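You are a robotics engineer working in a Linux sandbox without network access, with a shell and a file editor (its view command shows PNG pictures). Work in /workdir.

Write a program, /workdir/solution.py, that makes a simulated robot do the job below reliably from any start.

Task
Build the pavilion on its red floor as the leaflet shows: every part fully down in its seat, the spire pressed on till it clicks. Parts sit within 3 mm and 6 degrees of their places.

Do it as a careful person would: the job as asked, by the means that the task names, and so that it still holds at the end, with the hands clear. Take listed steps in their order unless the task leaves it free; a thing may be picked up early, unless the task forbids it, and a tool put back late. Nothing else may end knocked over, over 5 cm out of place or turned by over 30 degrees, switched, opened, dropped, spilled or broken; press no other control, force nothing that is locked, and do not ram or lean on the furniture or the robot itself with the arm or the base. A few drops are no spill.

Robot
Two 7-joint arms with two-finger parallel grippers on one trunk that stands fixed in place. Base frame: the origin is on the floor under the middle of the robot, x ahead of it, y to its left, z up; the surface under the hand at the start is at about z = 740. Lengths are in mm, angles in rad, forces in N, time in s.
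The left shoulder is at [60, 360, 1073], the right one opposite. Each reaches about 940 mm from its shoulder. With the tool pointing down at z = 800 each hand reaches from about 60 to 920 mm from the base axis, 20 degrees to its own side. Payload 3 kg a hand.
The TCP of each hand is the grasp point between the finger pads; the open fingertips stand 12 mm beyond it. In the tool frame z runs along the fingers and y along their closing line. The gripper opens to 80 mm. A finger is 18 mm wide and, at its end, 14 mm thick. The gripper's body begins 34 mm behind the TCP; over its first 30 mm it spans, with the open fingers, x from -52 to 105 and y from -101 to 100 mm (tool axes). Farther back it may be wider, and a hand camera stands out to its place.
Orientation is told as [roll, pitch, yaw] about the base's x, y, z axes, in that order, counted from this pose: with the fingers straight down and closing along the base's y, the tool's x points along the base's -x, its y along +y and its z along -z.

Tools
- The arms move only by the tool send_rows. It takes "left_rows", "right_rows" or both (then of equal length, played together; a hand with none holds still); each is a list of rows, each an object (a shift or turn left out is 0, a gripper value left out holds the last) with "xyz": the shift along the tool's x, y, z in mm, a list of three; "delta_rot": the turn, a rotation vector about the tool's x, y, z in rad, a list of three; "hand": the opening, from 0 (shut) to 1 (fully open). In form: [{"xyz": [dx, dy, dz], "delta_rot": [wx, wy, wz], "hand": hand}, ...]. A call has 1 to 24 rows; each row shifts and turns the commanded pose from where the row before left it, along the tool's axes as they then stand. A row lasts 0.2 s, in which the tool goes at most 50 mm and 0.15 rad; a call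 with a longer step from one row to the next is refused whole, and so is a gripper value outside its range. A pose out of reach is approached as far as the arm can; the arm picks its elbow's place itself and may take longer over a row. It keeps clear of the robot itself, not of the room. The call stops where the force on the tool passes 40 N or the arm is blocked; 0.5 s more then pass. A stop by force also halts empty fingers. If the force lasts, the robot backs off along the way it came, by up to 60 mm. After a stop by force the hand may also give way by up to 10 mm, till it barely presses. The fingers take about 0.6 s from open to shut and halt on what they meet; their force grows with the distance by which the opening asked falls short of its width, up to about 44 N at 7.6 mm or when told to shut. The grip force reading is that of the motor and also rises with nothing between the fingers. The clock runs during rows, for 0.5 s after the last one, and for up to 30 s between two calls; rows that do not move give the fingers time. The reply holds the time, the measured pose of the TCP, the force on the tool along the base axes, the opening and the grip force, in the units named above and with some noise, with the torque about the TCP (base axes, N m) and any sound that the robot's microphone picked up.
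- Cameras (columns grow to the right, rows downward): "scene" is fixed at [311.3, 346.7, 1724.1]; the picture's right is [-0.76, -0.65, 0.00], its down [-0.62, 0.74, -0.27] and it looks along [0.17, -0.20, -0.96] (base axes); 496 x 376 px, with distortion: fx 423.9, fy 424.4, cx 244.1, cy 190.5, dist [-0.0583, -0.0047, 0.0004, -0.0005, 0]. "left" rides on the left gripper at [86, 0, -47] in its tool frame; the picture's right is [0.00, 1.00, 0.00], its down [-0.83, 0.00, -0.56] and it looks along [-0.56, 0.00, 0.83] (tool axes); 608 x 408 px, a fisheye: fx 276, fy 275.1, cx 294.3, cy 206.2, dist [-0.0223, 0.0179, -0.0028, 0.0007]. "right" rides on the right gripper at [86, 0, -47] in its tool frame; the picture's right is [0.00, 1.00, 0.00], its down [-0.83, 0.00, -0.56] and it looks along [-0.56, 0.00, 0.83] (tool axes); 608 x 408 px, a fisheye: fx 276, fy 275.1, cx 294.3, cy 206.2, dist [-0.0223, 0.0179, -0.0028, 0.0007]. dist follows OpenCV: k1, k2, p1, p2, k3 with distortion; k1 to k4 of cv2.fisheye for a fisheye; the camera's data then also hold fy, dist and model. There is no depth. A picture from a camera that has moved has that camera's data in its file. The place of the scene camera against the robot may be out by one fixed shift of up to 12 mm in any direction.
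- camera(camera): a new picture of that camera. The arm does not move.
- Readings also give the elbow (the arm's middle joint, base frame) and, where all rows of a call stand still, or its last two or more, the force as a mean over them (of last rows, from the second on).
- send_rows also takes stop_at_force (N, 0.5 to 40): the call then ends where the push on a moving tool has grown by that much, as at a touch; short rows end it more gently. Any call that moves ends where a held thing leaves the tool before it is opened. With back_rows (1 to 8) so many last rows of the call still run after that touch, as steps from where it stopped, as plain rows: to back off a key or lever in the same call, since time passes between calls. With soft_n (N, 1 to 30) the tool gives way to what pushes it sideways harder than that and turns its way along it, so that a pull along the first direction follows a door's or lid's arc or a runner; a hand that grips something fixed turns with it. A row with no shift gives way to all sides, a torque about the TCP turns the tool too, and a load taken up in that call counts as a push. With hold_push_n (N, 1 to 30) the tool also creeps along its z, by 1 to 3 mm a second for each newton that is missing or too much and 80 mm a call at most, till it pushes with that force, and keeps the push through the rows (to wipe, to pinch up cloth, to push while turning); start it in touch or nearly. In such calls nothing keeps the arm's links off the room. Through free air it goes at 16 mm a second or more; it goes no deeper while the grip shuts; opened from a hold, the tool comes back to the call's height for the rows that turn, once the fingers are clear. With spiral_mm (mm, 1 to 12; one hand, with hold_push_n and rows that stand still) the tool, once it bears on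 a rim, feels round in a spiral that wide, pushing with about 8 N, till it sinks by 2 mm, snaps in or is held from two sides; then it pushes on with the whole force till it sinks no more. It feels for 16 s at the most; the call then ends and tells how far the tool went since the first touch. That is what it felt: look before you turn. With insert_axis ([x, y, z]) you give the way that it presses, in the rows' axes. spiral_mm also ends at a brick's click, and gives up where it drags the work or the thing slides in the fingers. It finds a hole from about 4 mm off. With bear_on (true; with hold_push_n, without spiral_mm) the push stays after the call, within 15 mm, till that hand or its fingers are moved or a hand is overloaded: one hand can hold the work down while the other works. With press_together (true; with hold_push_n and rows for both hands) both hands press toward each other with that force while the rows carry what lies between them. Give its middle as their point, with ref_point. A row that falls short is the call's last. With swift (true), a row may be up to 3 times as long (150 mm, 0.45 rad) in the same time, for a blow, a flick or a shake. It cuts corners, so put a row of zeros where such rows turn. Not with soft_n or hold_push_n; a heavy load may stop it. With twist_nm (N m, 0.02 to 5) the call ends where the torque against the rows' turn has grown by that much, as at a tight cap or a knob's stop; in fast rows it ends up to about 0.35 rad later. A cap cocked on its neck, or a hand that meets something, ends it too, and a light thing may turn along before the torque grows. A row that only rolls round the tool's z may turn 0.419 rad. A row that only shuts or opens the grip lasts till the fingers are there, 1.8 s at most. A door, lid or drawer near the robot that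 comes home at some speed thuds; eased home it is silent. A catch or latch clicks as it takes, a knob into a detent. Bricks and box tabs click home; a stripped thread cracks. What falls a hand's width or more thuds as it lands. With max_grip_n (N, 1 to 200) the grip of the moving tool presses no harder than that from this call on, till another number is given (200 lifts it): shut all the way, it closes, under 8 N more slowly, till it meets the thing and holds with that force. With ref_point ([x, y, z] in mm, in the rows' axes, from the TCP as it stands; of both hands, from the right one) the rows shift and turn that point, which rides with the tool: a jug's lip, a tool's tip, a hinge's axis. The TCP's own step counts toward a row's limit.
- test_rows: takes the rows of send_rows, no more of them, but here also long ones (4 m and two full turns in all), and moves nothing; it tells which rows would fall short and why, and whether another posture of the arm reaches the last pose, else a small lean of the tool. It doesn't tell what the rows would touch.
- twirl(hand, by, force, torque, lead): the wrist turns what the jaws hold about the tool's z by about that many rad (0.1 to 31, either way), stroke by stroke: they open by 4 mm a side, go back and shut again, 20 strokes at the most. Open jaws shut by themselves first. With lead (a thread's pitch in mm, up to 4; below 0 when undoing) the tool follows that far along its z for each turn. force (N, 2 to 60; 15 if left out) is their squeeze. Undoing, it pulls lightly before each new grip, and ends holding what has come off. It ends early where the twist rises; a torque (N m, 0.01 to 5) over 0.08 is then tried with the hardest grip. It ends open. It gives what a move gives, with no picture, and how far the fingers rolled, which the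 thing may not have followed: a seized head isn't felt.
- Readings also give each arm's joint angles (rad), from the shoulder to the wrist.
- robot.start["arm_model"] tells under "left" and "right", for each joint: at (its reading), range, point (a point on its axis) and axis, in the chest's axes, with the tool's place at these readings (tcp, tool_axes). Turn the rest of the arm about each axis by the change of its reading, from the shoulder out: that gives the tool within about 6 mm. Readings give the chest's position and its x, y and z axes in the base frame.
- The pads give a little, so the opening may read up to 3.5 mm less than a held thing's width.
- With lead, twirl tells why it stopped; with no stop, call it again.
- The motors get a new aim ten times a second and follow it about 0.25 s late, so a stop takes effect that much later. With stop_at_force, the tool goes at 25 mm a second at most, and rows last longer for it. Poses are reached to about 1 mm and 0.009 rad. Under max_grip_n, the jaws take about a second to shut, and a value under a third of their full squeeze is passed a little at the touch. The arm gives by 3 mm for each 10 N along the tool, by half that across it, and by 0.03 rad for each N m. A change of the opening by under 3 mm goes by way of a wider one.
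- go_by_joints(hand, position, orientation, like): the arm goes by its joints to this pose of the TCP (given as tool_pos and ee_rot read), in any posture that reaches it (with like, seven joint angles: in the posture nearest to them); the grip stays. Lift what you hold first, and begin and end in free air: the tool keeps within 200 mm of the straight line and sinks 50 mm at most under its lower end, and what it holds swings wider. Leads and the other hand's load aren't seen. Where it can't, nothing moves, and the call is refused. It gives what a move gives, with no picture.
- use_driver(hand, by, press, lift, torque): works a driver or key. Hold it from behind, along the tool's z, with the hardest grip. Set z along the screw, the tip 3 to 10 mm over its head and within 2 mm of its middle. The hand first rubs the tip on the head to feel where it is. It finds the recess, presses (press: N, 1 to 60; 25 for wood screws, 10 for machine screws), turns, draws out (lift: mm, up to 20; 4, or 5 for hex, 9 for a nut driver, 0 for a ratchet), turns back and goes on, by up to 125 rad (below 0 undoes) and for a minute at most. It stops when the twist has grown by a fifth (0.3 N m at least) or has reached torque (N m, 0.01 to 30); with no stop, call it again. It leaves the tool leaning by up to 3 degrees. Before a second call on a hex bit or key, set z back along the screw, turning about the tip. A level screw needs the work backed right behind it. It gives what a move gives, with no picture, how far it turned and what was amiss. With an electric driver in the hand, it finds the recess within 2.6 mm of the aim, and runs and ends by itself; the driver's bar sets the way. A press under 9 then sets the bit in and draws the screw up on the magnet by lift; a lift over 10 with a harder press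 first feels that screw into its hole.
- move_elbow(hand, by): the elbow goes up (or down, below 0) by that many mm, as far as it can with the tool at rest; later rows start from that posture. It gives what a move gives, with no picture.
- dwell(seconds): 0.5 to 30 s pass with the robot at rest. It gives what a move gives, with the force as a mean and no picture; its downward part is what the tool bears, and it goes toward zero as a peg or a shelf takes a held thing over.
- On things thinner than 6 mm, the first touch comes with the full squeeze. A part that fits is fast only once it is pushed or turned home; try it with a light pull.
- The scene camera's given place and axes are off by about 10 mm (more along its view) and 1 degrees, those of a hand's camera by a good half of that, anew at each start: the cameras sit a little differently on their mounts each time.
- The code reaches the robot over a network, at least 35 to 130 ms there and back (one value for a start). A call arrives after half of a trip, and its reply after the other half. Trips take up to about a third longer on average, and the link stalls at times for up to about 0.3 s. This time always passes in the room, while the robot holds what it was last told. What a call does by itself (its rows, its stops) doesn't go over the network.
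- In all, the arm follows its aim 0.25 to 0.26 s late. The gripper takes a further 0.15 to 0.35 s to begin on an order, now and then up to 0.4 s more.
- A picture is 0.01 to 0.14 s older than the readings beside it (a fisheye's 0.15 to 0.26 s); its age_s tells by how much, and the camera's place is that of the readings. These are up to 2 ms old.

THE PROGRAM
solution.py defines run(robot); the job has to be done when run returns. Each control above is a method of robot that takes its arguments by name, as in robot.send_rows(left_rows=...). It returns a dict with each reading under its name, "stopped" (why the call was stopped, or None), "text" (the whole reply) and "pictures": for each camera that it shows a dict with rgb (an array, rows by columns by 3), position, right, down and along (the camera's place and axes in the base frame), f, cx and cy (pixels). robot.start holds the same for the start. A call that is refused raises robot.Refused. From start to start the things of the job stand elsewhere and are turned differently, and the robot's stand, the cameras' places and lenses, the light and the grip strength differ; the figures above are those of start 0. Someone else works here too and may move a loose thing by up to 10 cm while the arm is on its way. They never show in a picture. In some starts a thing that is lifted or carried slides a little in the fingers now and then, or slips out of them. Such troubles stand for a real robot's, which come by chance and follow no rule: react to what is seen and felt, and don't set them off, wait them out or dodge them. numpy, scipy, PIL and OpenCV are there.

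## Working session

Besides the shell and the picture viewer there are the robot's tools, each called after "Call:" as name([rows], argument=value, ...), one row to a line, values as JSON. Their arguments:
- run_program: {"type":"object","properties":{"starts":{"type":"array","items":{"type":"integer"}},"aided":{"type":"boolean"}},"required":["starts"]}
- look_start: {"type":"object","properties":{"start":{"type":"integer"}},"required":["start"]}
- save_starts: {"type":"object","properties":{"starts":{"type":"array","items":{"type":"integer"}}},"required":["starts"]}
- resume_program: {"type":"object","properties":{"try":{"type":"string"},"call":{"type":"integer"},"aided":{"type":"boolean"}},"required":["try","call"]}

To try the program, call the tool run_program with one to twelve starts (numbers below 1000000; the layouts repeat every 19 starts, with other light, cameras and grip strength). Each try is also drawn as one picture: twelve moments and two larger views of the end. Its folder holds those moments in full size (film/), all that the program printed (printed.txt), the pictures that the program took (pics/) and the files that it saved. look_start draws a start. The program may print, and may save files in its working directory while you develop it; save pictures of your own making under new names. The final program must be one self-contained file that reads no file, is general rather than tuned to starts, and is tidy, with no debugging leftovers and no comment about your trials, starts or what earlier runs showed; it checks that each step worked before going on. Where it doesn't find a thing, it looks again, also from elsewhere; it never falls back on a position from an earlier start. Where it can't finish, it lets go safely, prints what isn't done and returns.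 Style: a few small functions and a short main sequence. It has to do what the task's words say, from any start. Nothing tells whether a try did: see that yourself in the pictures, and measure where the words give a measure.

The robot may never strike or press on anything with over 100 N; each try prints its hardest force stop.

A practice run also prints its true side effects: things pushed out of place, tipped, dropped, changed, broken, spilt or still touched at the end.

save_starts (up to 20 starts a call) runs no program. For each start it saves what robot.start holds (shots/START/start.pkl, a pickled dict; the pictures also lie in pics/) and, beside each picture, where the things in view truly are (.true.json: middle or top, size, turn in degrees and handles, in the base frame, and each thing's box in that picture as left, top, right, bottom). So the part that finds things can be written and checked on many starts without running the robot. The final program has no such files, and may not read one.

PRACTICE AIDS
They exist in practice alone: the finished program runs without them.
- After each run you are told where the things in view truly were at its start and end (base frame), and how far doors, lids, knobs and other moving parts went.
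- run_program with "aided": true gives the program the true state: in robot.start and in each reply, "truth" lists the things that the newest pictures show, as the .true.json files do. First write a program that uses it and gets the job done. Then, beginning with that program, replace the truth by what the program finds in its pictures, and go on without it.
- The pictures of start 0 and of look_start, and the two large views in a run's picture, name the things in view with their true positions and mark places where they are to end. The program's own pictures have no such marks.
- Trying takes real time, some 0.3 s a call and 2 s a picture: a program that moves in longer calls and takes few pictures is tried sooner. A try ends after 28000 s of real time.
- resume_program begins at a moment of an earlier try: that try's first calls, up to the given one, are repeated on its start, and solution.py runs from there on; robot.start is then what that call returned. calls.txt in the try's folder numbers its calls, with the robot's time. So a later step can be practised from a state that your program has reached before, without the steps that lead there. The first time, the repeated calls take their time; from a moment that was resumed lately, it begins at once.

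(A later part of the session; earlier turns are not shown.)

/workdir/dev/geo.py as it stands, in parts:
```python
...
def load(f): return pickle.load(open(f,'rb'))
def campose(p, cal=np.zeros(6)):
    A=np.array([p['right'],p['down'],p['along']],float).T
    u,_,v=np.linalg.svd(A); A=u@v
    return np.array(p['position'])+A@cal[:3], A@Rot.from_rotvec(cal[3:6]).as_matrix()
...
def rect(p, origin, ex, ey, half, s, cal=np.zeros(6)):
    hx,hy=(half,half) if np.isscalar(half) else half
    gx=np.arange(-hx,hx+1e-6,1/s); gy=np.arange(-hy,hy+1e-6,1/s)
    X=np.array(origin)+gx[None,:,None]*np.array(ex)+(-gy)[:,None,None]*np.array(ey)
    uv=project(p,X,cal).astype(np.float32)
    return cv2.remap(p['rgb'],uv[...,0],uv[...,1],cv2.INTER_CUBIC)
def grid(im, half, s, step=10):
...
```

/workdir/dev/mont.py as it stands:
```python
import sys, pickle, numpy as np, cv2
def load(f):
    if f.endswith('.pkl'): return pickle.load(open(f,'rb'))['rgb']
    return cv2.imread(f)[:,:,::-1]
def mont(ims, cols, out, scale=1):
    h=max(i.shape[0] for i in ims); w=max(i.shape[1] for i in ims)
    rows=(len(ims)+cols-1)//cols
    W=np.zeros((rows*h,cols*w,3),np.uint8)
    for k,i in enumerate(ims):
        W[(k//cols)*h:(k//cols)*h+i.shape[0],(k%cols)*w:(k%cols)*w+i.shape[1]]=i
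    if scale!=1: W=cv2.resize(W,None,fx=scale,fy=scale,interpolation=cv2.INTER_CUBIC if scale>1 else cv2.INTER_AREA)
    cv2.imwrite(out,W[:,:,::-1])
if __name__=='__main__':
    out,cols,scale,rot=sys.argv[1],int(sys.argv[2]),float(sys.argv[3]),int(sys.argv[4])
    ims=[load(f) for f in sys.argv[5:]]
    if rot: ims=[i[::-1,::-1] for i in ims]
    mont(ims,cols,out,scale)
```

View /tmp/v/a.png

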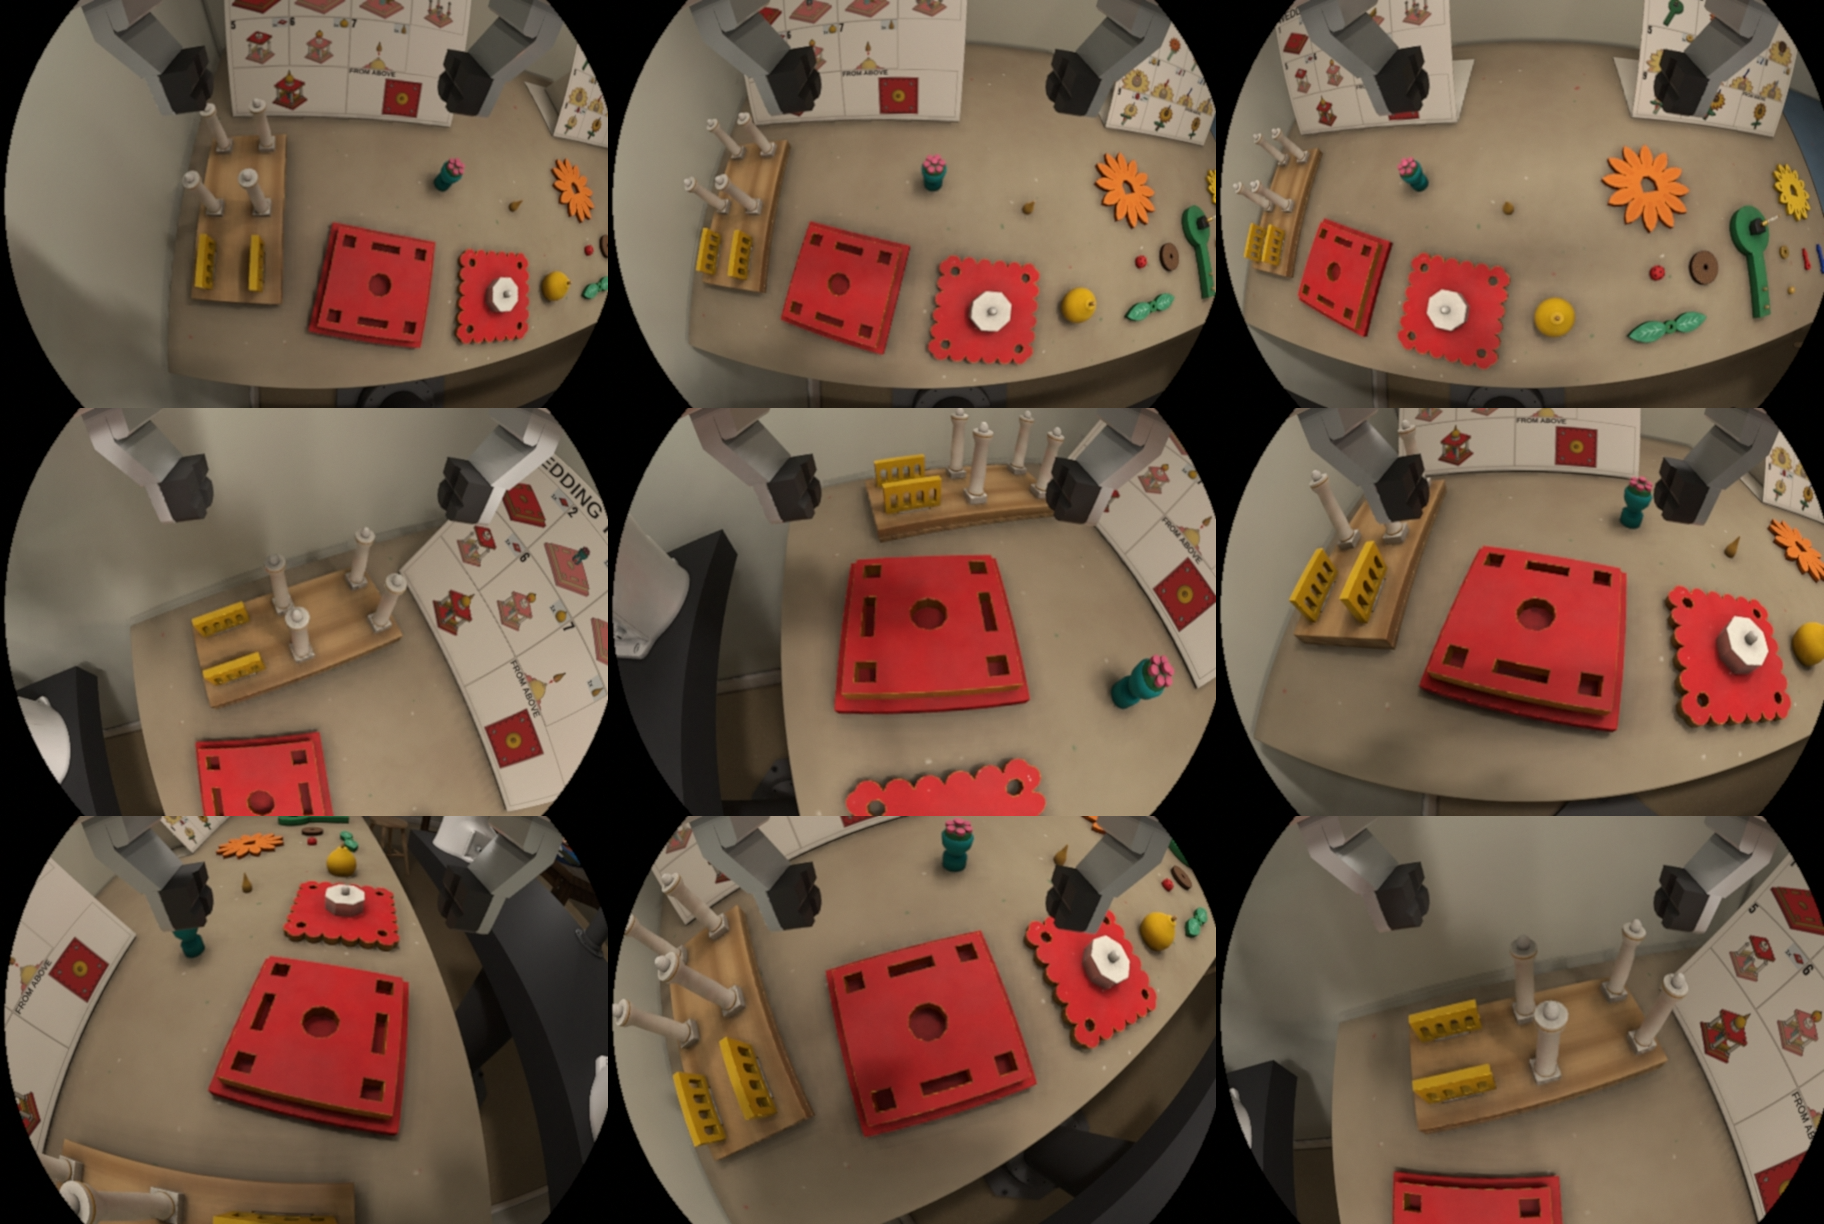

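```bash
cd /workdir; mkdir -p data; for k in 0 1 2 3 4 5 6 7 8; do ln -sfn ../runs/012_start$k data/$k; done; for k in 9 10 11 12 13 15 16 17 18; do ln -sfn ../runs/013_start$k data/$k; done; ln -sfn ../runs/011_start14 data/14; python3 dev/mont.py /tmp/v/a.png 4 0.8 1 $(for k in $(seq 0 18); do echo data/$k/S1.pkl; done); for k in $(seq 0 18); do echo $k $(ls data/$k | grep pkl | tr '\n' ' '); done
```

```text
0 B0.pkl B1.pkl C0.pkl C1.pkl C2.pkl C3.pkl S0.pkl S1.pkl S2.pkl S3.pkl T.pkl dome.pkl roof.pkl spire.pkl urn.pkl
1 B0.pkl B1.pkl C0.pkl C1.pkl C2.pkl C3.pkl S0.pkl S1.pkl S2.pkl S3.pkl T.pkl dome.pkl roof.pkl spire.pkl urn.pkl
2 B0.pkl B1.pkl C0.pkl C1.pkl C2.pkl C3.pkl S0.pkl S1.pkl S2.pkl S3.pkl T.pkl dome.pkl roof.pkl spire.pkl urn.pkl
3 B0.pkl B1.pkl C0.pkl C1.pkl C2.pkl C3.pkl S0.pkl S1.pkl S2.pkl S3.pkl T.pkl dome.pkl roof.pkl spire.pkl urn.pkl
4 B0.pkl B1.pkl C0.pkl C1.pkl C2.pkl C3.pkl S0.pkl S1.pkl S2.pkl S3.pkl T.pkl dome.pkl roof.pkl spire.pkl urn.pkl
5 B0.pkl B1.pkl C0.pkl C1.pkl C2.pkl C3.pkl S0.pkl S1.pkl S2.pkl S3.pkl T.pkl dome.pkl roof.pkl spire.pkl urn.pkl
6 B0.pkl B1.pkl C0.pkl C1.pkl C2.pkl C3.pkl S0.pkl S1.pkl S2.pkl S3.pkl T.pkl dome.pkl roof.pkl spire.pkl urn.pkl
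7 B0.pkl B1.pkl C0.pkl C1.pkl C2.pkl C3.pkl S0.pkl S1.pkl S2.pkl S3.pkl T.pkl dome.pkl roof.pkl spire.pkl urn.pkl
8 B0.pkl B1.pkl C0.pkl C1.pkl C2.pkl C3.pkl S0.pkl S1.pkl S2.pkl S3.pkl T.pkl dome.pkl roof.pkl spire.pkl urn.pkl
9 B0.pkl B1.pkl C0.pkl C1.pkl C2.pkl C3.pkl S0.pkl S1.pkl S2.pkl S3.pkl T.pkl dome.pkl roof.pkl spire.pkl urn.pkl
10 B0.pkl B1.pkl C0.pkl C1.pkl C2.pkl C3.pkl S0.pkl S1.pkl S2.pkl S3.pkl T.pkl dome.pkl roof.pkl spire.pkl urn.pkl
11 B0.pkl B1.pkl C0.pkl C1.pkl C2.pkl C3.pkl S0.pkl S1.pkl S2.pkl S3.pkl T.pkl dome.pkl roof.pkl spire.pkl urn.pkl
12 B0.pkl B1.pkl C0.pkl C1.pkl C2.pkl C3.pkl S0.pkl S1.pkl S2.pkl S3.pkl T.pkl dome.pkl roof.pkl spire.pkl urn.pkl
13 B0.pkl B1.pkl C0.pkl C1.pkl C2.pkl C3.pkl S0.pkl S1.pkl S2.pkl S3.pkl T.pkl dome.pkl roof.pkl spire.pkl urn.pkl
14 B0.pkl B1.pkl C0.pkl C1.pkl C2.pkl C3.pkl S0.pkl S1.pkl S2.pkl S3.pkl T.pkl dome.pkl roof.pkl spire.pkl urn.pkl
15 B0.pkl B1.pkl C0.pkl C1.pkl C2.pkl C3.pkl S0.pkl S1.pkl S2.pkl S3.pkl T.pkl dome.pkl roof.pkl spire.pkl urn.pkl
16 B0.pkl B1.pkl C0.pkl C1.pkl C2.pkl C3.pkl S0.pkl S1.pkl S2.pkl S3.pkl T.pkl dome.pkl roof.pkl spire.pkl urn.pkl
17 B0.pkl B1.pkl C0.pkl C1.pkl C2.pkl C3.pkl S0.pkl S1.pkl S2.pkl S3.pkl T.pkl dome.pkl roof.pkl spire.pkl urn.pkl
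18 B0.pkl B1.pkl C0.pkl C1.pkl C2.pkl C3.pkl S0.pkl S1.pkl S2.pkl S3.pkl T.pkl dome.pkl roof.pkl spire.pkl urn.pkl
```

View /tmp/v/a.png

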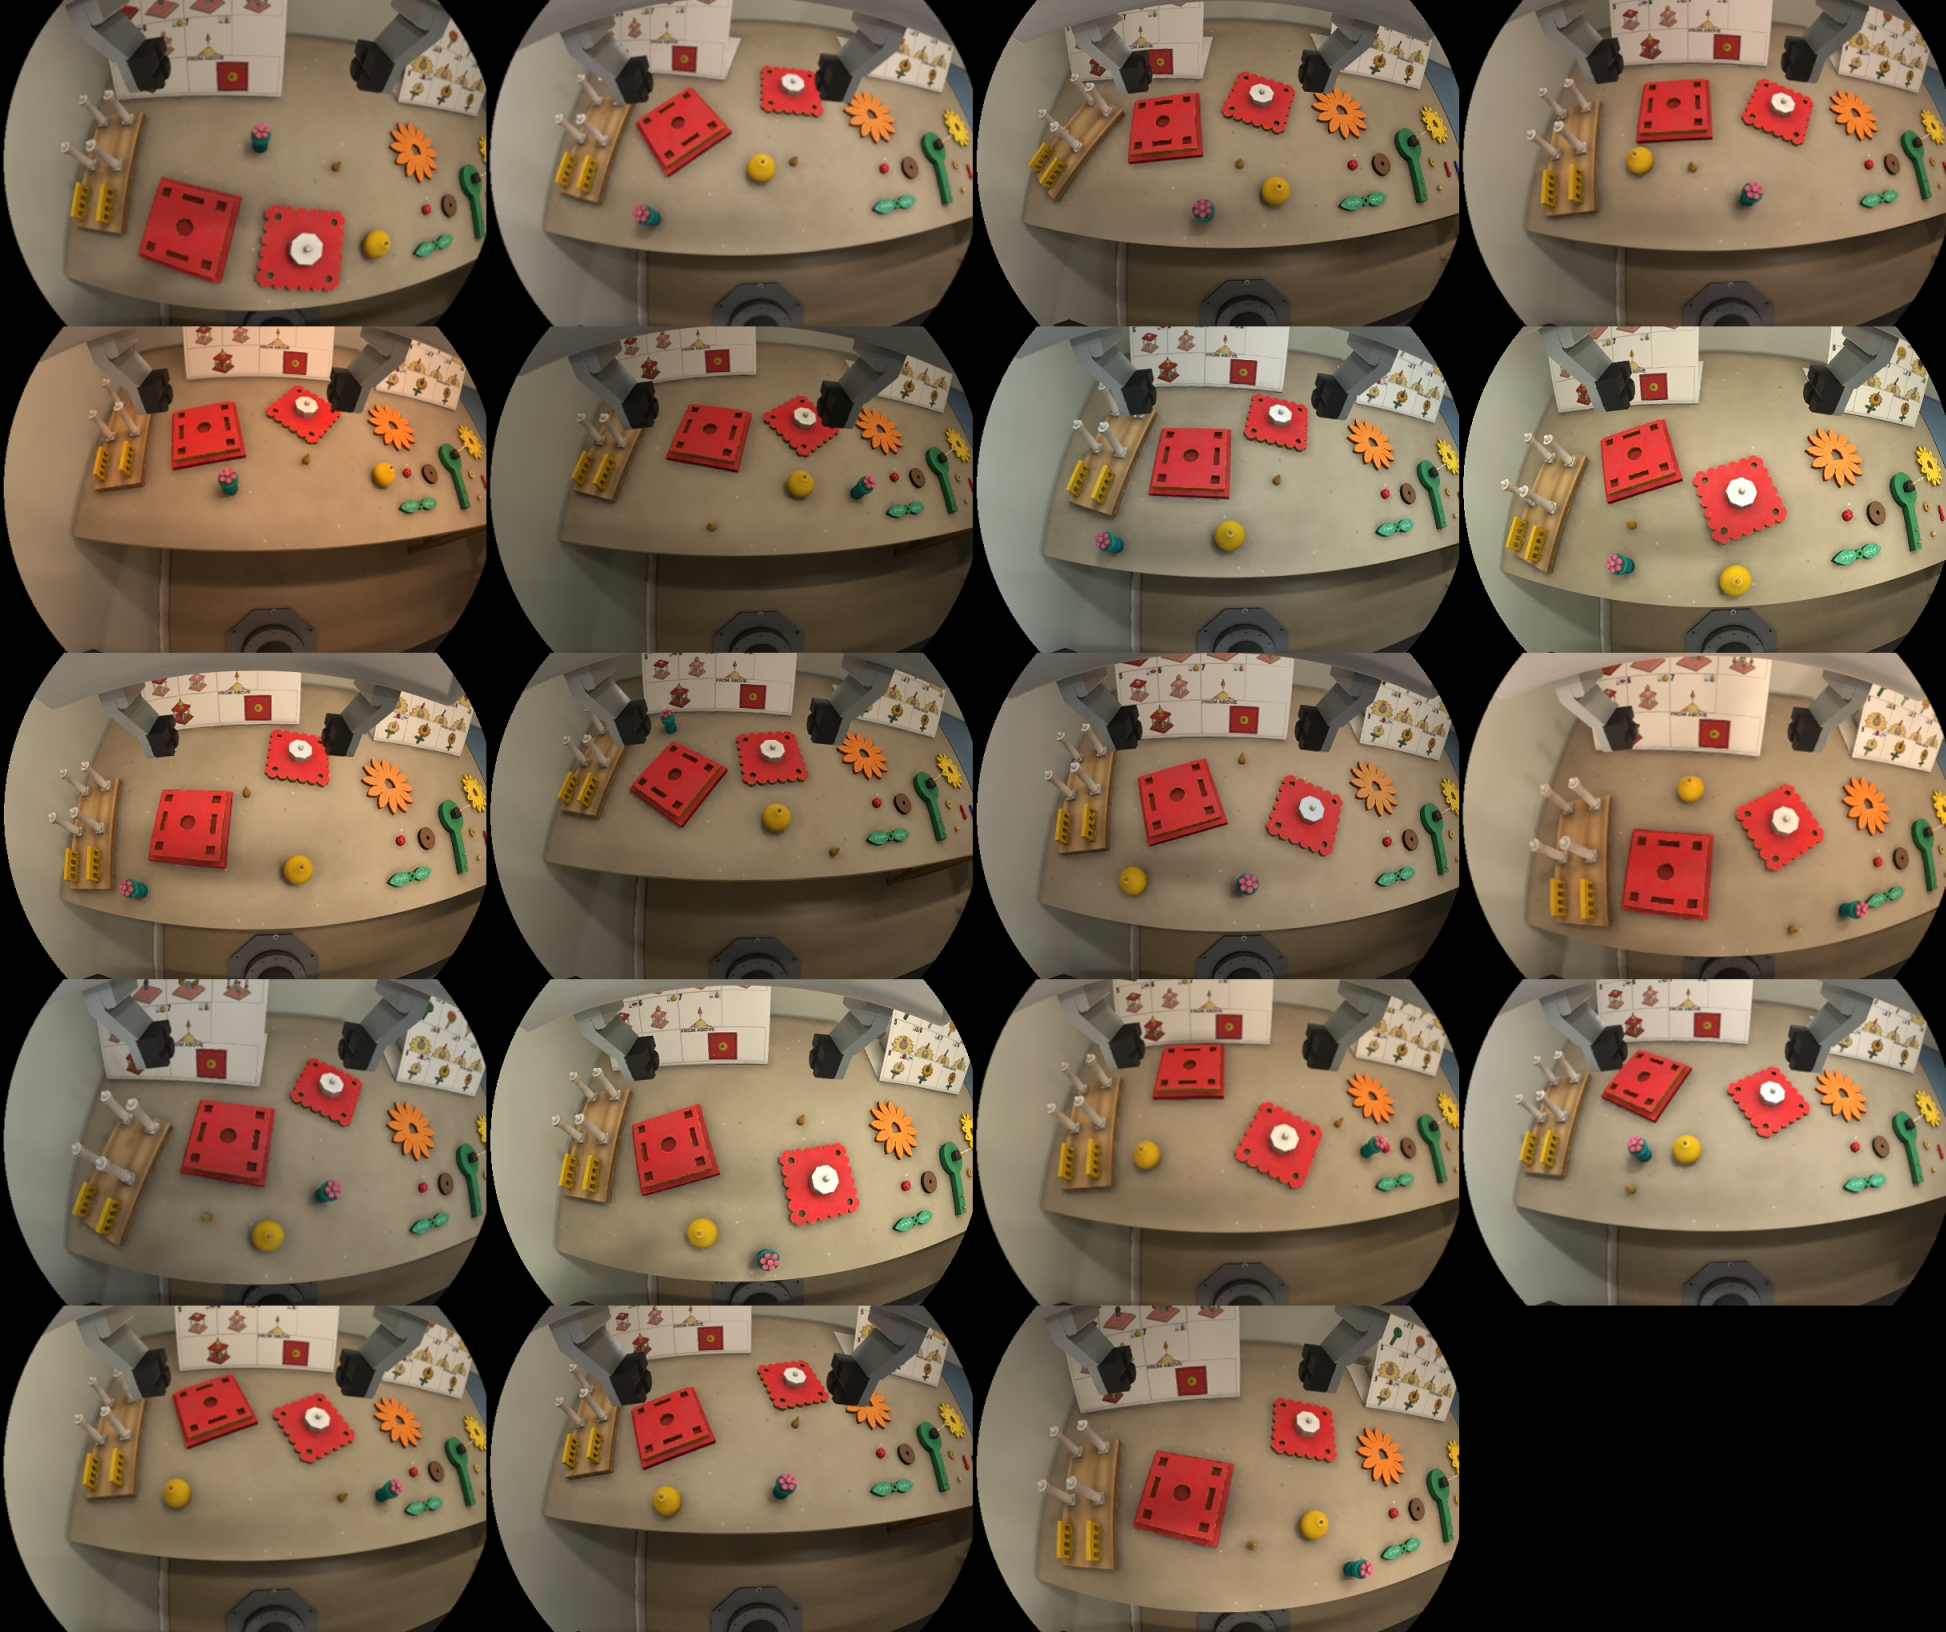

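```bash
cd /workdir; ls runs/007_start0/*.pkl runs/008_start0/*.pkl | xargs -n1 basename | tr '\n' ' '; python3 dev/mont.py /tmp/v/a.png 3 1 1 runs/007_start0/{roof_s0,roof_s1,roof_held}.pkl runs/008_start0/{spire_s0,spire_s1,spire_held,dome_pre,dome_at,dome_held}.pkl
```

```text
four0.pkl four1.pkl pil0_above.pkl pil0_at.pkl pil0_done.pkl pil0_grip.pkl pil0_held.pkl pil0_in.pkl pil0_pre.pkl pil0_s0.pkl pil0_s1.pkl pil1_above.pkl pil1_at.pkl pil1_done.pkl pil1_grip.pkl pil1_held.pkl pil1_in.pkl pil1_pre.pkl pil2_above.pkl pil2_at.pkl pil2_done.pkl pil2_grip.pkl pil2_held.pkl pil2_in.pkl pil2_pre.pkl pil3_above.pkl pil3_at.pkl pil3_done.pkl pil3_grip.pkl pil3_held.pkl pil3_in.pkl pil3_pre.pkl rail0_above.pkl rail0_at.pkl rail0_done.pkl rail0_grip.pkl rail0_held.pkl rail0_in.pkl rail0_pre.pkl rail0_s0.pkl rail0_s1.pkl rail1_above.pkl rail1_at.pkl rail1_done.pkl rail1_grip.pkl rail1_held.pkl rail1_in.pkl rail1_pre.pkl roof_at.pkl roof_grip.pkl roof_held.pkl roof_pre.pkl roof_s0.pkl roof_s1.pkl roof_s2.pkl urn_above.pkl urn_at.pkl urn_done.pkl urn_grip.pkl urn_held.pkl urn_in.pkl urn_pre.pkl urn_s0.pkl urn_s1.pkl dome_above.pkl dome_at.pkl dome_done.pkl dome_far.pkl dome_grip.pkl dome_held.pkl dome_in.pkl dome_pre.pkl dome_s0.pkl dome_s1.pkl dome_s2.pkl four0.pkl four1.pkl pil0_above.pkl pil0_at.pkl pil0_done.pkl pil0_grip.pkl pil0_held.pkl pil0_in.pkl pil0_pre.pkl pil0_stuck.pkl pil1_above.pkl pil1_at.pkl pil1_done.pkl pil1_grip.pkl pil1_held.pkl pil1_in.pkl pil1_pre.pkl pil1_stuck.pkl pil2_above.pkl pil2_at.pkl pil2_done.pkl pil2_grip.pkl pil2_held.pkl pil2_in.pkl pil2_pre.pkl pil2_stuck.pkl pil3_above.pkl pil3_at.pkl pil3_done.pkl pil3_grip.pkl pil3_held.pkl pil3_in.pkl pil3_pre.pkl rail0_above.pkl rail0_at.pkl rail0_done.pkl rail0_grip.pkl rail0_held.pkl rail0_in.pkl rail0_pre.pkl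 rail0_stuck.pkl rail1_above.pkl rail1_at.pkl rail1_done.pkl rail1_grip.pkl rail1_held.pkl rail1_held2.pkl rail1_in.pkl rail1_pre.pkl rail1_stuck.pkl roof_above.pkl roof_at.pkl roof_done.pkl roof_grip.pkl roof_held.pkl roof_in.pkl roof_pre.pkl roofon0.pkl spire_at.pkl spire_grip.pkl spire_held.pkl spire_hover.pkl spire_pre.pkl spire_s0.pkl spire_s1.pkl spire_s2.pkl urn_above.pkl urn_at.pkl urn_done.pkl urn_grip.pkl urn_held.pkl urn_in.pkl urn_pre.pkl 
```

View /tmp/v/a.png

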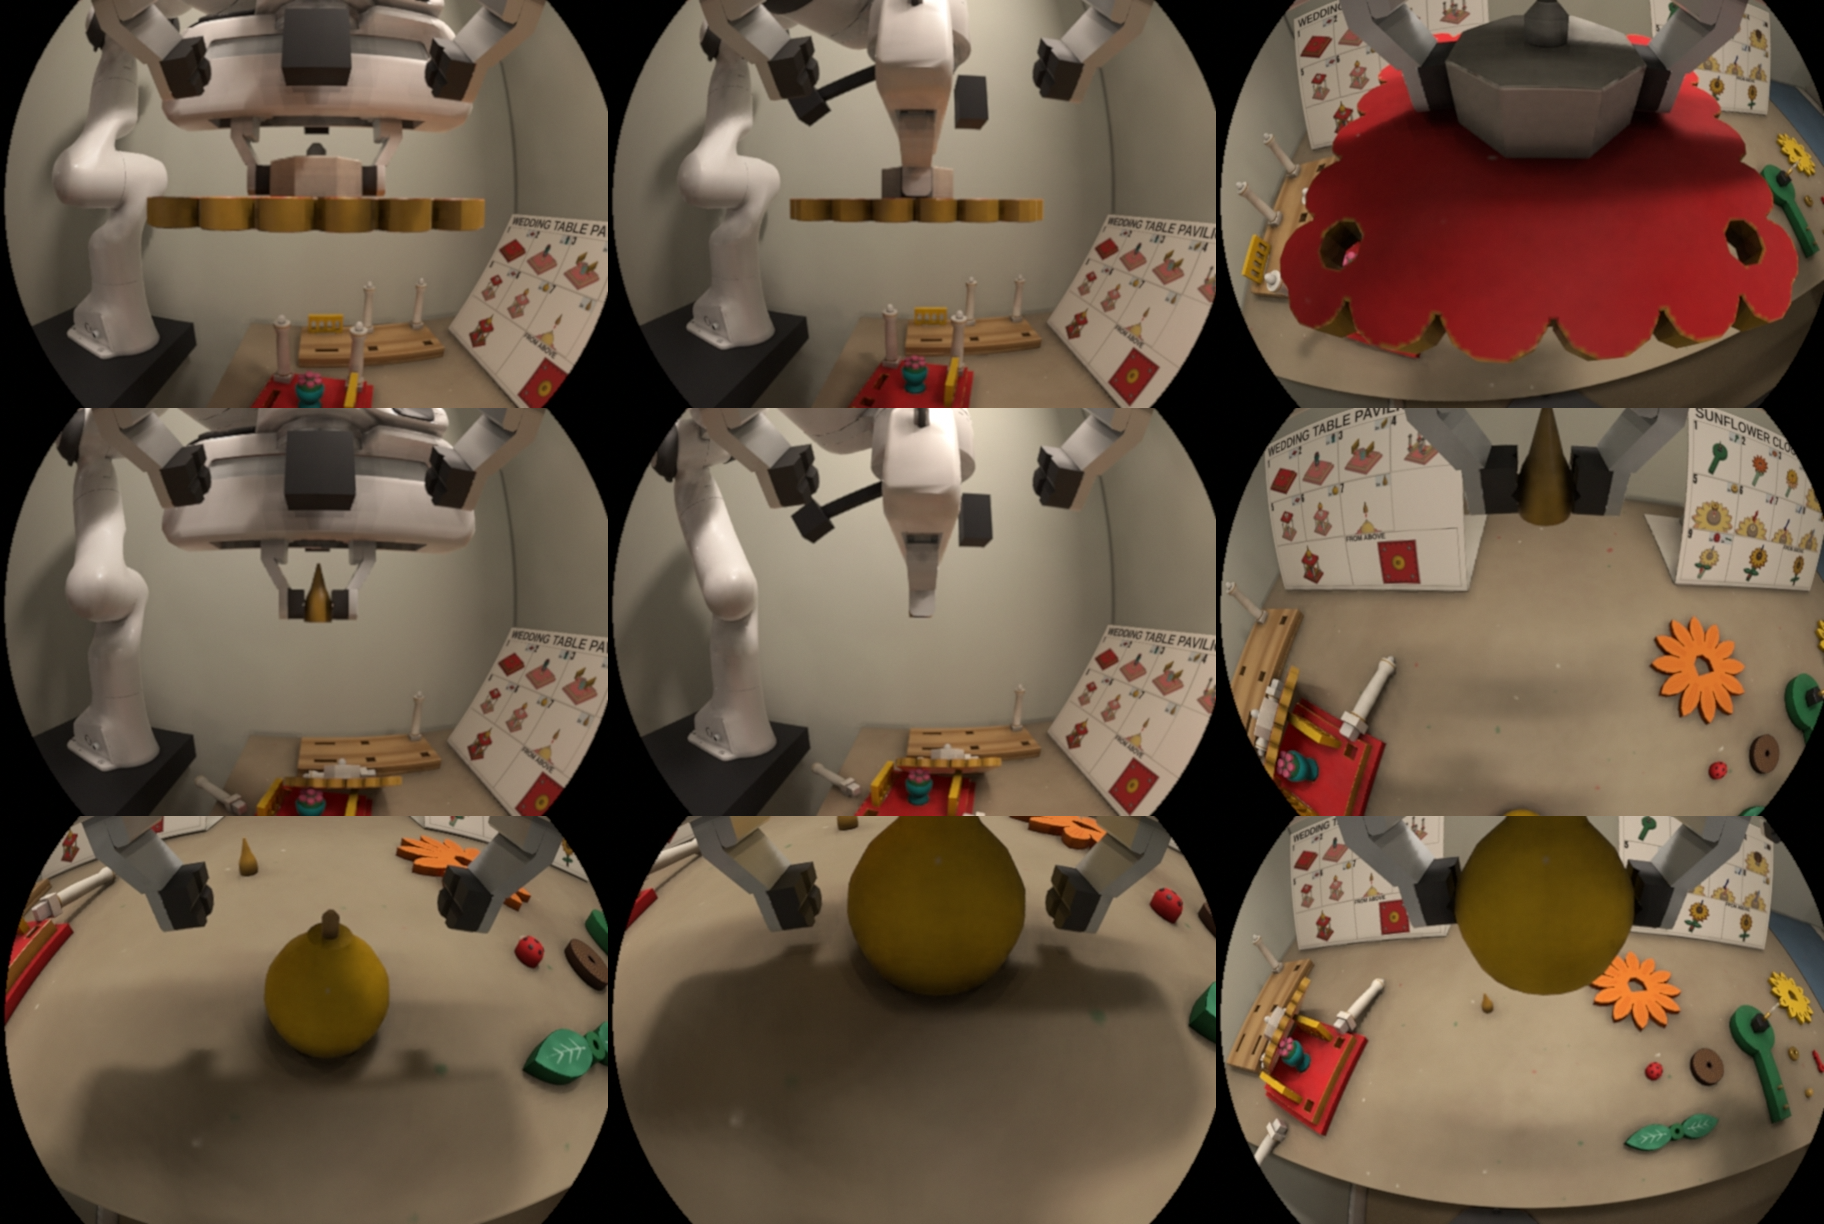

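```bash
cd /workdir; grep -n -i -E "STOP|blocked|wall|^J" runs/00[5-9]_start0/printed.txt runs/010_start0/printed.txt data/8/printed.txt | grep -v "has grown\|push on" | cut -c1-260 | head -30; head -c 1500 runs/008_start0/calls.txt; python3 -c "
import pickle,numpy as np
np.set_printoptions(precision=2,suppress=True)
s=pickle.load(open('shots/0/start.pkl','rb'))
m=s['arm_model']['left']
for k,v in m.items(): print(k,np.array(v))
"
```

```text
runs/007_start0/printed.txt:11:   TEXT ["stopped in row 11 (left hand): the force on the tool changed by as much as was asked; the commanded pose now lies on the row's line, as far along as the tool got"]
runs/007_start0/printed.txt:12:   STOP stopped in row 11 (left hand): the force on the tool changed by as much as was asked; the commanded pose now lies on the row's line, as far along as the tool got
runs/007_start0/printed.txt:26:   TEXT ["stopped in row 11 (left hand): the force on the tool changed by as much as was asked; the commanded pose now lies on the row's line, as far along as the tool got"]
runs/007_start0/printed.txt:27:   STOP stopped in row 11 (left hand): the force on the tool changed by as much as was asked; the commanded pose now lies on the row's line, as far along as the tool got
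runs/007_start0/printed.txt:31:   TEXT ['stops so far: 1, the hardest at 40 N', 'stopped in row 2 (left hand): the force on the tool passed its limit at 40 N (the readings are from after the stop); the commanded pose is now the measured one']
runs/007_start0/printed.txt:32:   STOP stopped in row 2 (left hand): the force on the tool passed its limit at 40 N (the readings are from after the stop); the commanded pose is now the measured one
runs/007_start0/printed.txt:34:   TEXT ['stops so far: 1, the hardest at 40 N', "stopped in row 12 (left hand): the force on the tool changed by as much as was asked; the commanded pose now lies on the row's line, as far along as the tool got"]
runs/007_start0/printed.txt:35:   STOP stopped in row 12 (left hand): the force on the tool changed by as much as was asked; the commanded pose now lies on the row's line, as far along as the tool got
runs/007_start0/printed.txt:37:   TEXT ['stops so far: 1, the hardest at 40 N']
runs/007_start0/printed.txt:39:   TEXT ['stops so far: 2, the hardest at 45 N', 'stopped in row 21 (left hand): the force on the tool passed its limit at 45 N (the readings are from after the stop); the commanded pose is now the measured one']
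runs/007_start0/printed.txt:40:   STOP stopped in row 21 (left hand): the force on the tool passed its limit at 45 N (the readings are from after the stop); the commanded pose is now the measured one
runs/007_start0/printed.txt:42:   TEXT ['stops so far: 2, the hardest at 45 N']
runs/007_start0/printed.txt:44:   TEXT ['stops so far: 3, the hardest at 45 N', 'stopped in row 3 (left hand): the force on the tool passed its limit at 40 N (the readings are from after the stop); the commanded pose is now the measured one']
runs/007_start0/printed.txt:45:   STOP stopped in row 3 (left hand): the force on the tool passed its limit at 40 N (the readings are from after the stop); the commanded pose is now the measured one
runs/007_start0/printed.txt:47:   TEXT ['stops so far: 3, the hardest at 45 N']
runs/007_start0/printed.txt:49:   TEXT ['stops so far: 3, the hardest at 45 N']
runs/007_start0/printed.txt:51:   TEXT ['stops so far: 3, the hardest at 45 N']
runs/007_start0/printed.txt:53:   TEXT ['stops so far: 3, the hardest at 45 N']
runs/007_start0/printed.txt:55:   TEXT ['stops so far: 3, the hardest at 45 N']
runs/007_start0/printed.txt:57:   TEXT ['stops so far: 3, the hardest at 45 N']
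runs/007_start0/printed.txt:59:   TEXT ['stops so far: 3, the hardest at 45 N']
runs/007_start0/printed.txt:61:   TEXT ['stops so far: 3, the hardest at 45 N']
runs/007_start0/printed.txt:63:   TEXT ['stops so far: 3, the hardest at 45 N']
runs/007_start0/printed.txt:65:   TEXT ['stops so far: 3, the hardest at 45 N']
runs/007_start0/printed.txt:67:   TEXT ['stops so far: 3, the hardest at 45 N']
runs/007_start0/printed.txt:69:   TEXT ['stops so far: 3, the hardest at 45 N']
runs/007_start0/printed.txt:71:   TEXT ['stops so far: 3, the hardest at 45 N']
runs/007_start0/printed.txt:73:   TEXT ['stops so far: 3, the hardest at 45 N']
runs/007_start0/printed.txt:75:   TEXT ['stops so far: 3, the hardest at 45 N']
runs/007_start0/printed.txt:77:   TEXT ['stops so far: 3, the hardest at 45 N']
1 3.3 s send_rows
2 4.5 s send_rows
3 6.9 s send_rows
4 8.3 s send_rows
5 8.4 s camera
6 11.0 s send_rows
7 11.1 s camera
8 14.3 s send_rows
9 14.4 s camera
10 15.8 s send_rows
11 17.2 s send_rows
12 18.9 s send_rows
13 19.0 s camera
14 19.8 s send_rows
15 21.4 s send_rows
16 23.0 s send_rows
17 23.8 s send_rows
18 23.9 s camera
19 27.0 s send_rows
20 27.1 s camera
21 28.3 s send_rows
22 29.6 s send_rows
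23 29.7 s camera
24 31.1 s send_rows
25 31.9 s send_rows
26 33.6 s send_rows
27 35.0 s send_rows
28 35.1 s camera
29 37.7 s send_rows
30 37.8 s camera
31 40.4 s send_rows
32 40.5 s camera
33 41.7 s send_rows
34 43.0 s send_rows
35 44.6 s send_rows
36 44.7 s camera
37 45.5 s send_rows
38 48.1 s send_rows
39 49.7 s send_rows
40 50.5 s send_rows
41 50.6 s camera
42 51.9 s send_rows
43 52.0 s camera
44 70.0 s send_rows
45 70.1 s camera
46 71.6 s send_rows
47 72.8 s send_rows
48 72.8 s camera
49 74.3 s send_rows
50 76.9 s send_rows
51 78.7 s send_rows
52 80.0 s send_rows
53 80.1 s camera
54 82.8 s send_rows
55 82.9 s camera
56 86.0 s send_rows
57 86.1 s camera
58 87.8 s send_rows
59 89.4 s send_rows
60 91.0 s send_rows
61 91.2 s camera
62 92.0 s send_rows
63 92.1 s camera
64 93.3 s send_rows
65 95.9 s send_rows
66 97.6 s send_rows
67 98.4 s send_rows
68 98.5 s camera
69 99.6 s send_rows
70 99.7 s camera
71 103.4 s send_rows
72 103.5 s camera
73 104.5 s send_rows
74 105.7 s send_rows
75 105.8 s camera
76 107.0 s send_rows
77 108.0 s send_rows
78 110.3 s send_rows
79 112.2 s send_roat [ 0.07 -1.01 -0.08  2.82 -0.07  1.33  0.04]
range [[-2.86  2.86]
 [-1.73  1.73]
 [-2.86  2.86]
 [ 0.1   3.04]
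 [-2.86  2.86]
 [-0.58  3.12]
 [-3.65  2.08]]
point [[  60.   360.     0. ]
 [  60.   360.     0. ]
 [-206.2  378.2  169.2]
 [-161.9  381.5  238.7]
 [ 230.6  369.8  227.4]
 [ 230.6  369.8  227.4]
 [ 318.5  366.   120.4]]
axis [[ 0.    0.   -1.  ]
 [ 0.07  1.    0.  ]
 [ 0.84 -0.06 -0.54]
 [ 0.03  1.   -0.06]
 [-0.97  0.04  0.24]
 [ 0.04  1.    0.  ]
 [ 0.   -0.    1.  ]]
slides [False False False False False False False]
tcp [318.4 366.   20.4]
tool_axes [[-1. -0.  0.]
 [-0.  1.  0.]
 [-0.  0. -1.]]
```

```bash
cd /workdir; ls runs/008_start0/film runs/010_start0/film; python3 dev/mont.py /tmp/v/a.png 2 1 0 runs/008_start0/film/0[3-6]*.png; python3 -c "
import cv2; print(cv2.imread('/tmp/v/a.png').shape)"
```

```text
runs/008_start0/film:
00_0s.png
01_20s.png
02_46s.png
03_77s.png
04_93s.png
05_117s.png
06_147s.png
07_187s.png
08_240s.png
09_282s.png
10_350s.png
11_398s.png

runs/010_start0/film:
00_0s.png
01_20s.png
02_34s.png
03_51s.png
04_77s.png
05_93s.png
06_104s.png
07_126s.png
08_147s.png
09_178s.png
10_198s.png
11_236s.png
(800, 1280, 3)
```

View /tmp/v/a.png

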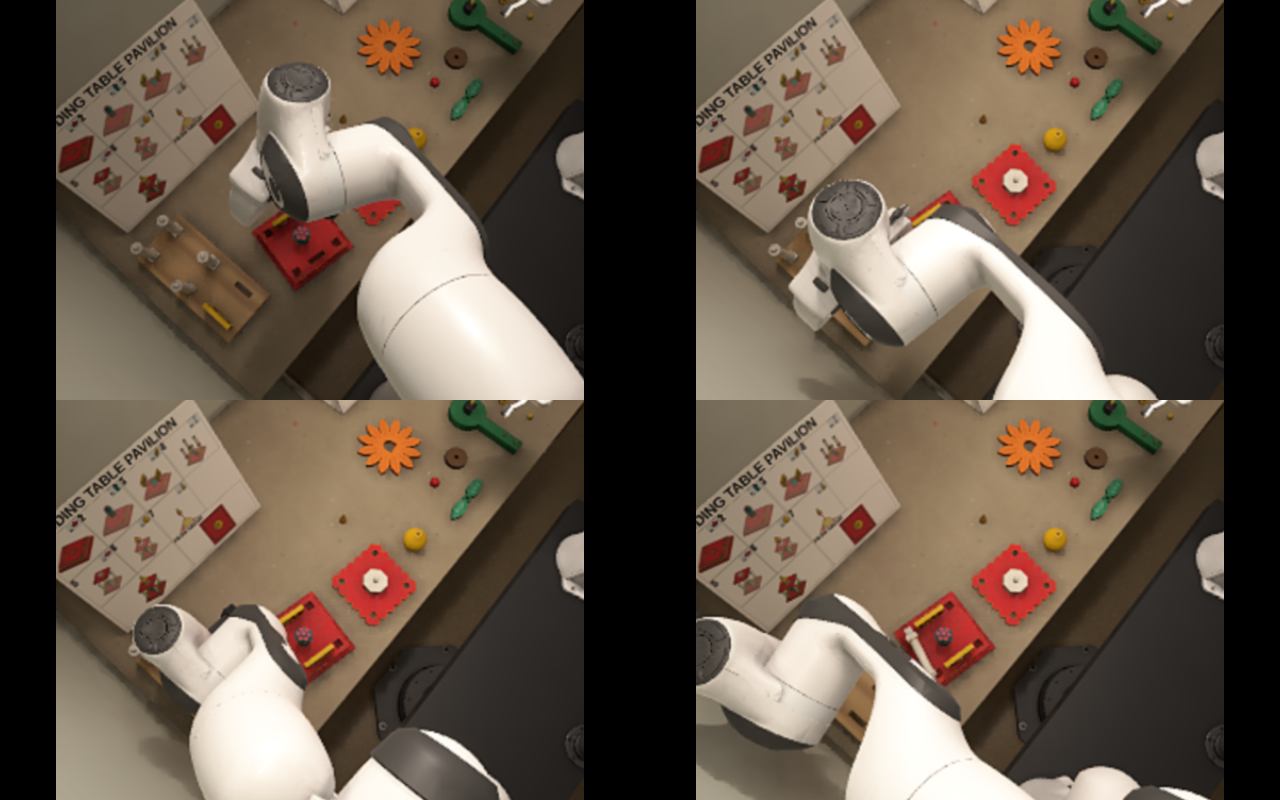

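```bash
cd /workdir; grep -v "TEXT" runs/010_start0/printed.txt | grep -v "force on the tool changed" | cut -c1-200 | sed -n 18,60p; grep -n "^J" data/*/printed.txt | cut -c1-330
```

```text
left joints allow a turn about the tool's z of: [5.585, -0.524]
chest position: [0.2, 0.4, 1073.1]
chest axes: [[1.0, 0.0, -0.0001], [0.0, 1.0, -0.0001], [0.0001, 0.0001, 1.0]]
data/14/printed.txt:1:J [ 480.  300. 1080.] err [ 0.2  0.  -0.4] dq [-0.01 -0.    0.01  0.    0.   -0.   -0.  ] elbow [53.9, 318.2, 1397.1] None 6.7
data/14/printed.txt:2:J [ 480.  100. 1080.] err [-0.1 -0.2  0.1] dq [ 0.05  0.01 -0.05 -0.   -0.01  0.    0.01] elbow [98.9, 304.1, 1390.7] None 9.5
data/14/printed.txt:3:J [ 480. -100. 1080.] err [0.1 0.3 0.2] dq [-0.04 -0.01  0.05 -0.   -0.01  0.    0.01] elbow [162.5, 217.5, 1345.2] None 14.1
data/14/printed.txt:4:J [ 560.  330. 1050.] err [0.4 0.4 0.1] dq [ 0.05  0.01 -0.05 -0.   -0.01 -0.    0.01] elbow [110.0, 322.4, 1391.3] None 19.1
data/14/printed.txt:5:J [739.35 128.25 927.5 ] err [-0.55 -0.45 -0.1 ] dq [-0.01 -0.    0.01  0.   -0.01 -0.    0.  ] elbow [298.0, 248.9, 1266.0] None 23.3
data/14/printed.txt:6:J [704.88 181.   919.24] err [-0.18 -0.2  -0.04] dq [-0.03 -0.01  0.03  0.   -0.02 -0.01  0.  ] elbow [275.2, 267.2, 1300.3] None 27.1
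data/14/printed.txt:7:J [753.96 235.75 927.5 ] err [ 0.04 -0.15  0.3 ] dq [ 0.    0.   -0.01 -0.01  0.01  0.01 -0.01] elbow [303.4, 284.0, 1278.7] None 31.2
data/14/printed.txt:8:J [759.02 178.26 926.91] err [-0.22  0.14 -0.61] dq [ 0.01 -0.   -0.02  0.01  0.01 -0.01 -0.  ] elbow [364.2, 265.1, 1157.0] None 34.7
data/14/printed.txt:9:J [576.34 337.4  977.02] err [-0.34 -0.1  -0.42] dq [-0.08 -0.02  0.08  0.01 -0.02 -0.01  0.02] elbow [155.7, 335.1, 1386.1] None 39.1
data/14/printed.txt:10:J [551.78 361.   982.73] err [-0.28  0.1   0.07] dq [ 0.1  0.  -0.1  0.  -0.  -0.   0. ] elbow [142.2, 354.2, 1389.8] None 45.2
data/14/printed.txt:11:J [516.98   3.06 922.5 ] err [-0.08  0.44 -0.6 ] dq [-0.05 -0.01  0.05  0.   -0.03 -0.01  0.02] elbow [168.0, 225.6, 1349.9] None 50.9
data/14/printed.txt:12:J [ 499.34 -195.94  935.5 ] err [-0.44  0.44 -0.2 ] dq [ 0.03  0.   -0.03  0.    0.02  0.   -0.01] elbow [189.6, 139.2, 1272.8] None 53.7
data/14/printed.txt:13:J [481.61 255.26 929.5 ] err [0.09 0.14 0.  ] dq [ 0.08  0.01 -0.08  0.   -0.02 -0.    0.01] elbow [105.2, 321.7, 1393.3] None 58.2
data/14/printed.txt:14:J [ 566.03 -136.02  917.5 ] err [ 0.47 -0.28  0.3 ] dq [-0.01 -0.    0.02 -0.01 -0.02  0.01  0.01] elbow [225.3, 158.7, 1272.0] None 62.4
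data/8/printed.txt:1:J [353.31 328.67 935.5 ] err [27.89  8.53 12.9 ] dq [ 0.02  0.08  0.01 -0.09  0.02  0.01 -0.01] elbow [-10.1, 481.7, 1368.1] stopped (left hand): the arm was blocked (forearm on something outside); the commanded pose is now the measured one 53.1
```

```bash
cd /workdir; cat > dev/t4.py <<'EOF'
import sys; sys.path.insert(0,'dev')
from geo import *; from mont import mont
calR=np.r_[0.395,-2.135,10.495,np.radians([0.27,0.709,-0.379])]
def side(f,zc,half,s,step=10):
    p=load(f); t,R=p['other']
    c,_=campose(p,calR); d=c-t; d[2]=0; d/=np.linalg.norm(d)
    ex=np.cross([0,0,1],d)
    print(f,'cam-tcp',c-t)
    return grid(rect(p,t+[0,0,zc],ex,[0,0,1],half,s,calR),half,s,step)
ims=[side('runs/007_start0/pil0_s0.pkl',-40,(25,75),7),side('runs/007_start0/pil0_s1.pkl',-40,(25,75),7),side('runs/007_start0/urn_s0.pkl',-15,(30,45),9),side('runs/008_start0/spire_s0.pkl',5,(20,30),14,5)]
h=max(i.shape[0] for i in ims)
cv2.imwrite('/tmp/v/a.png',np.hstack([np.pad(i,((0,h-i.shape[0]),(0,4),(0,0))) for i in ims])[...,::-1])
EOF
python3 dev/t4.py
```

```text
runs/007_start0/pil0_s0.pkl cam-tcp [   2.324 -167.216  -49.69 ]
runs/007_start0/pil0_s1.pkl cam-tcp [   1.721 -210.815  -46.486]
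runs/007_start0/urn_s0.pkl cam-tcp [   0.705 -161.812  -21.57 ]
runs/008_start0/spire_s0.pkl cam-tcp [  -1.038 -164.609   -4.563]
```

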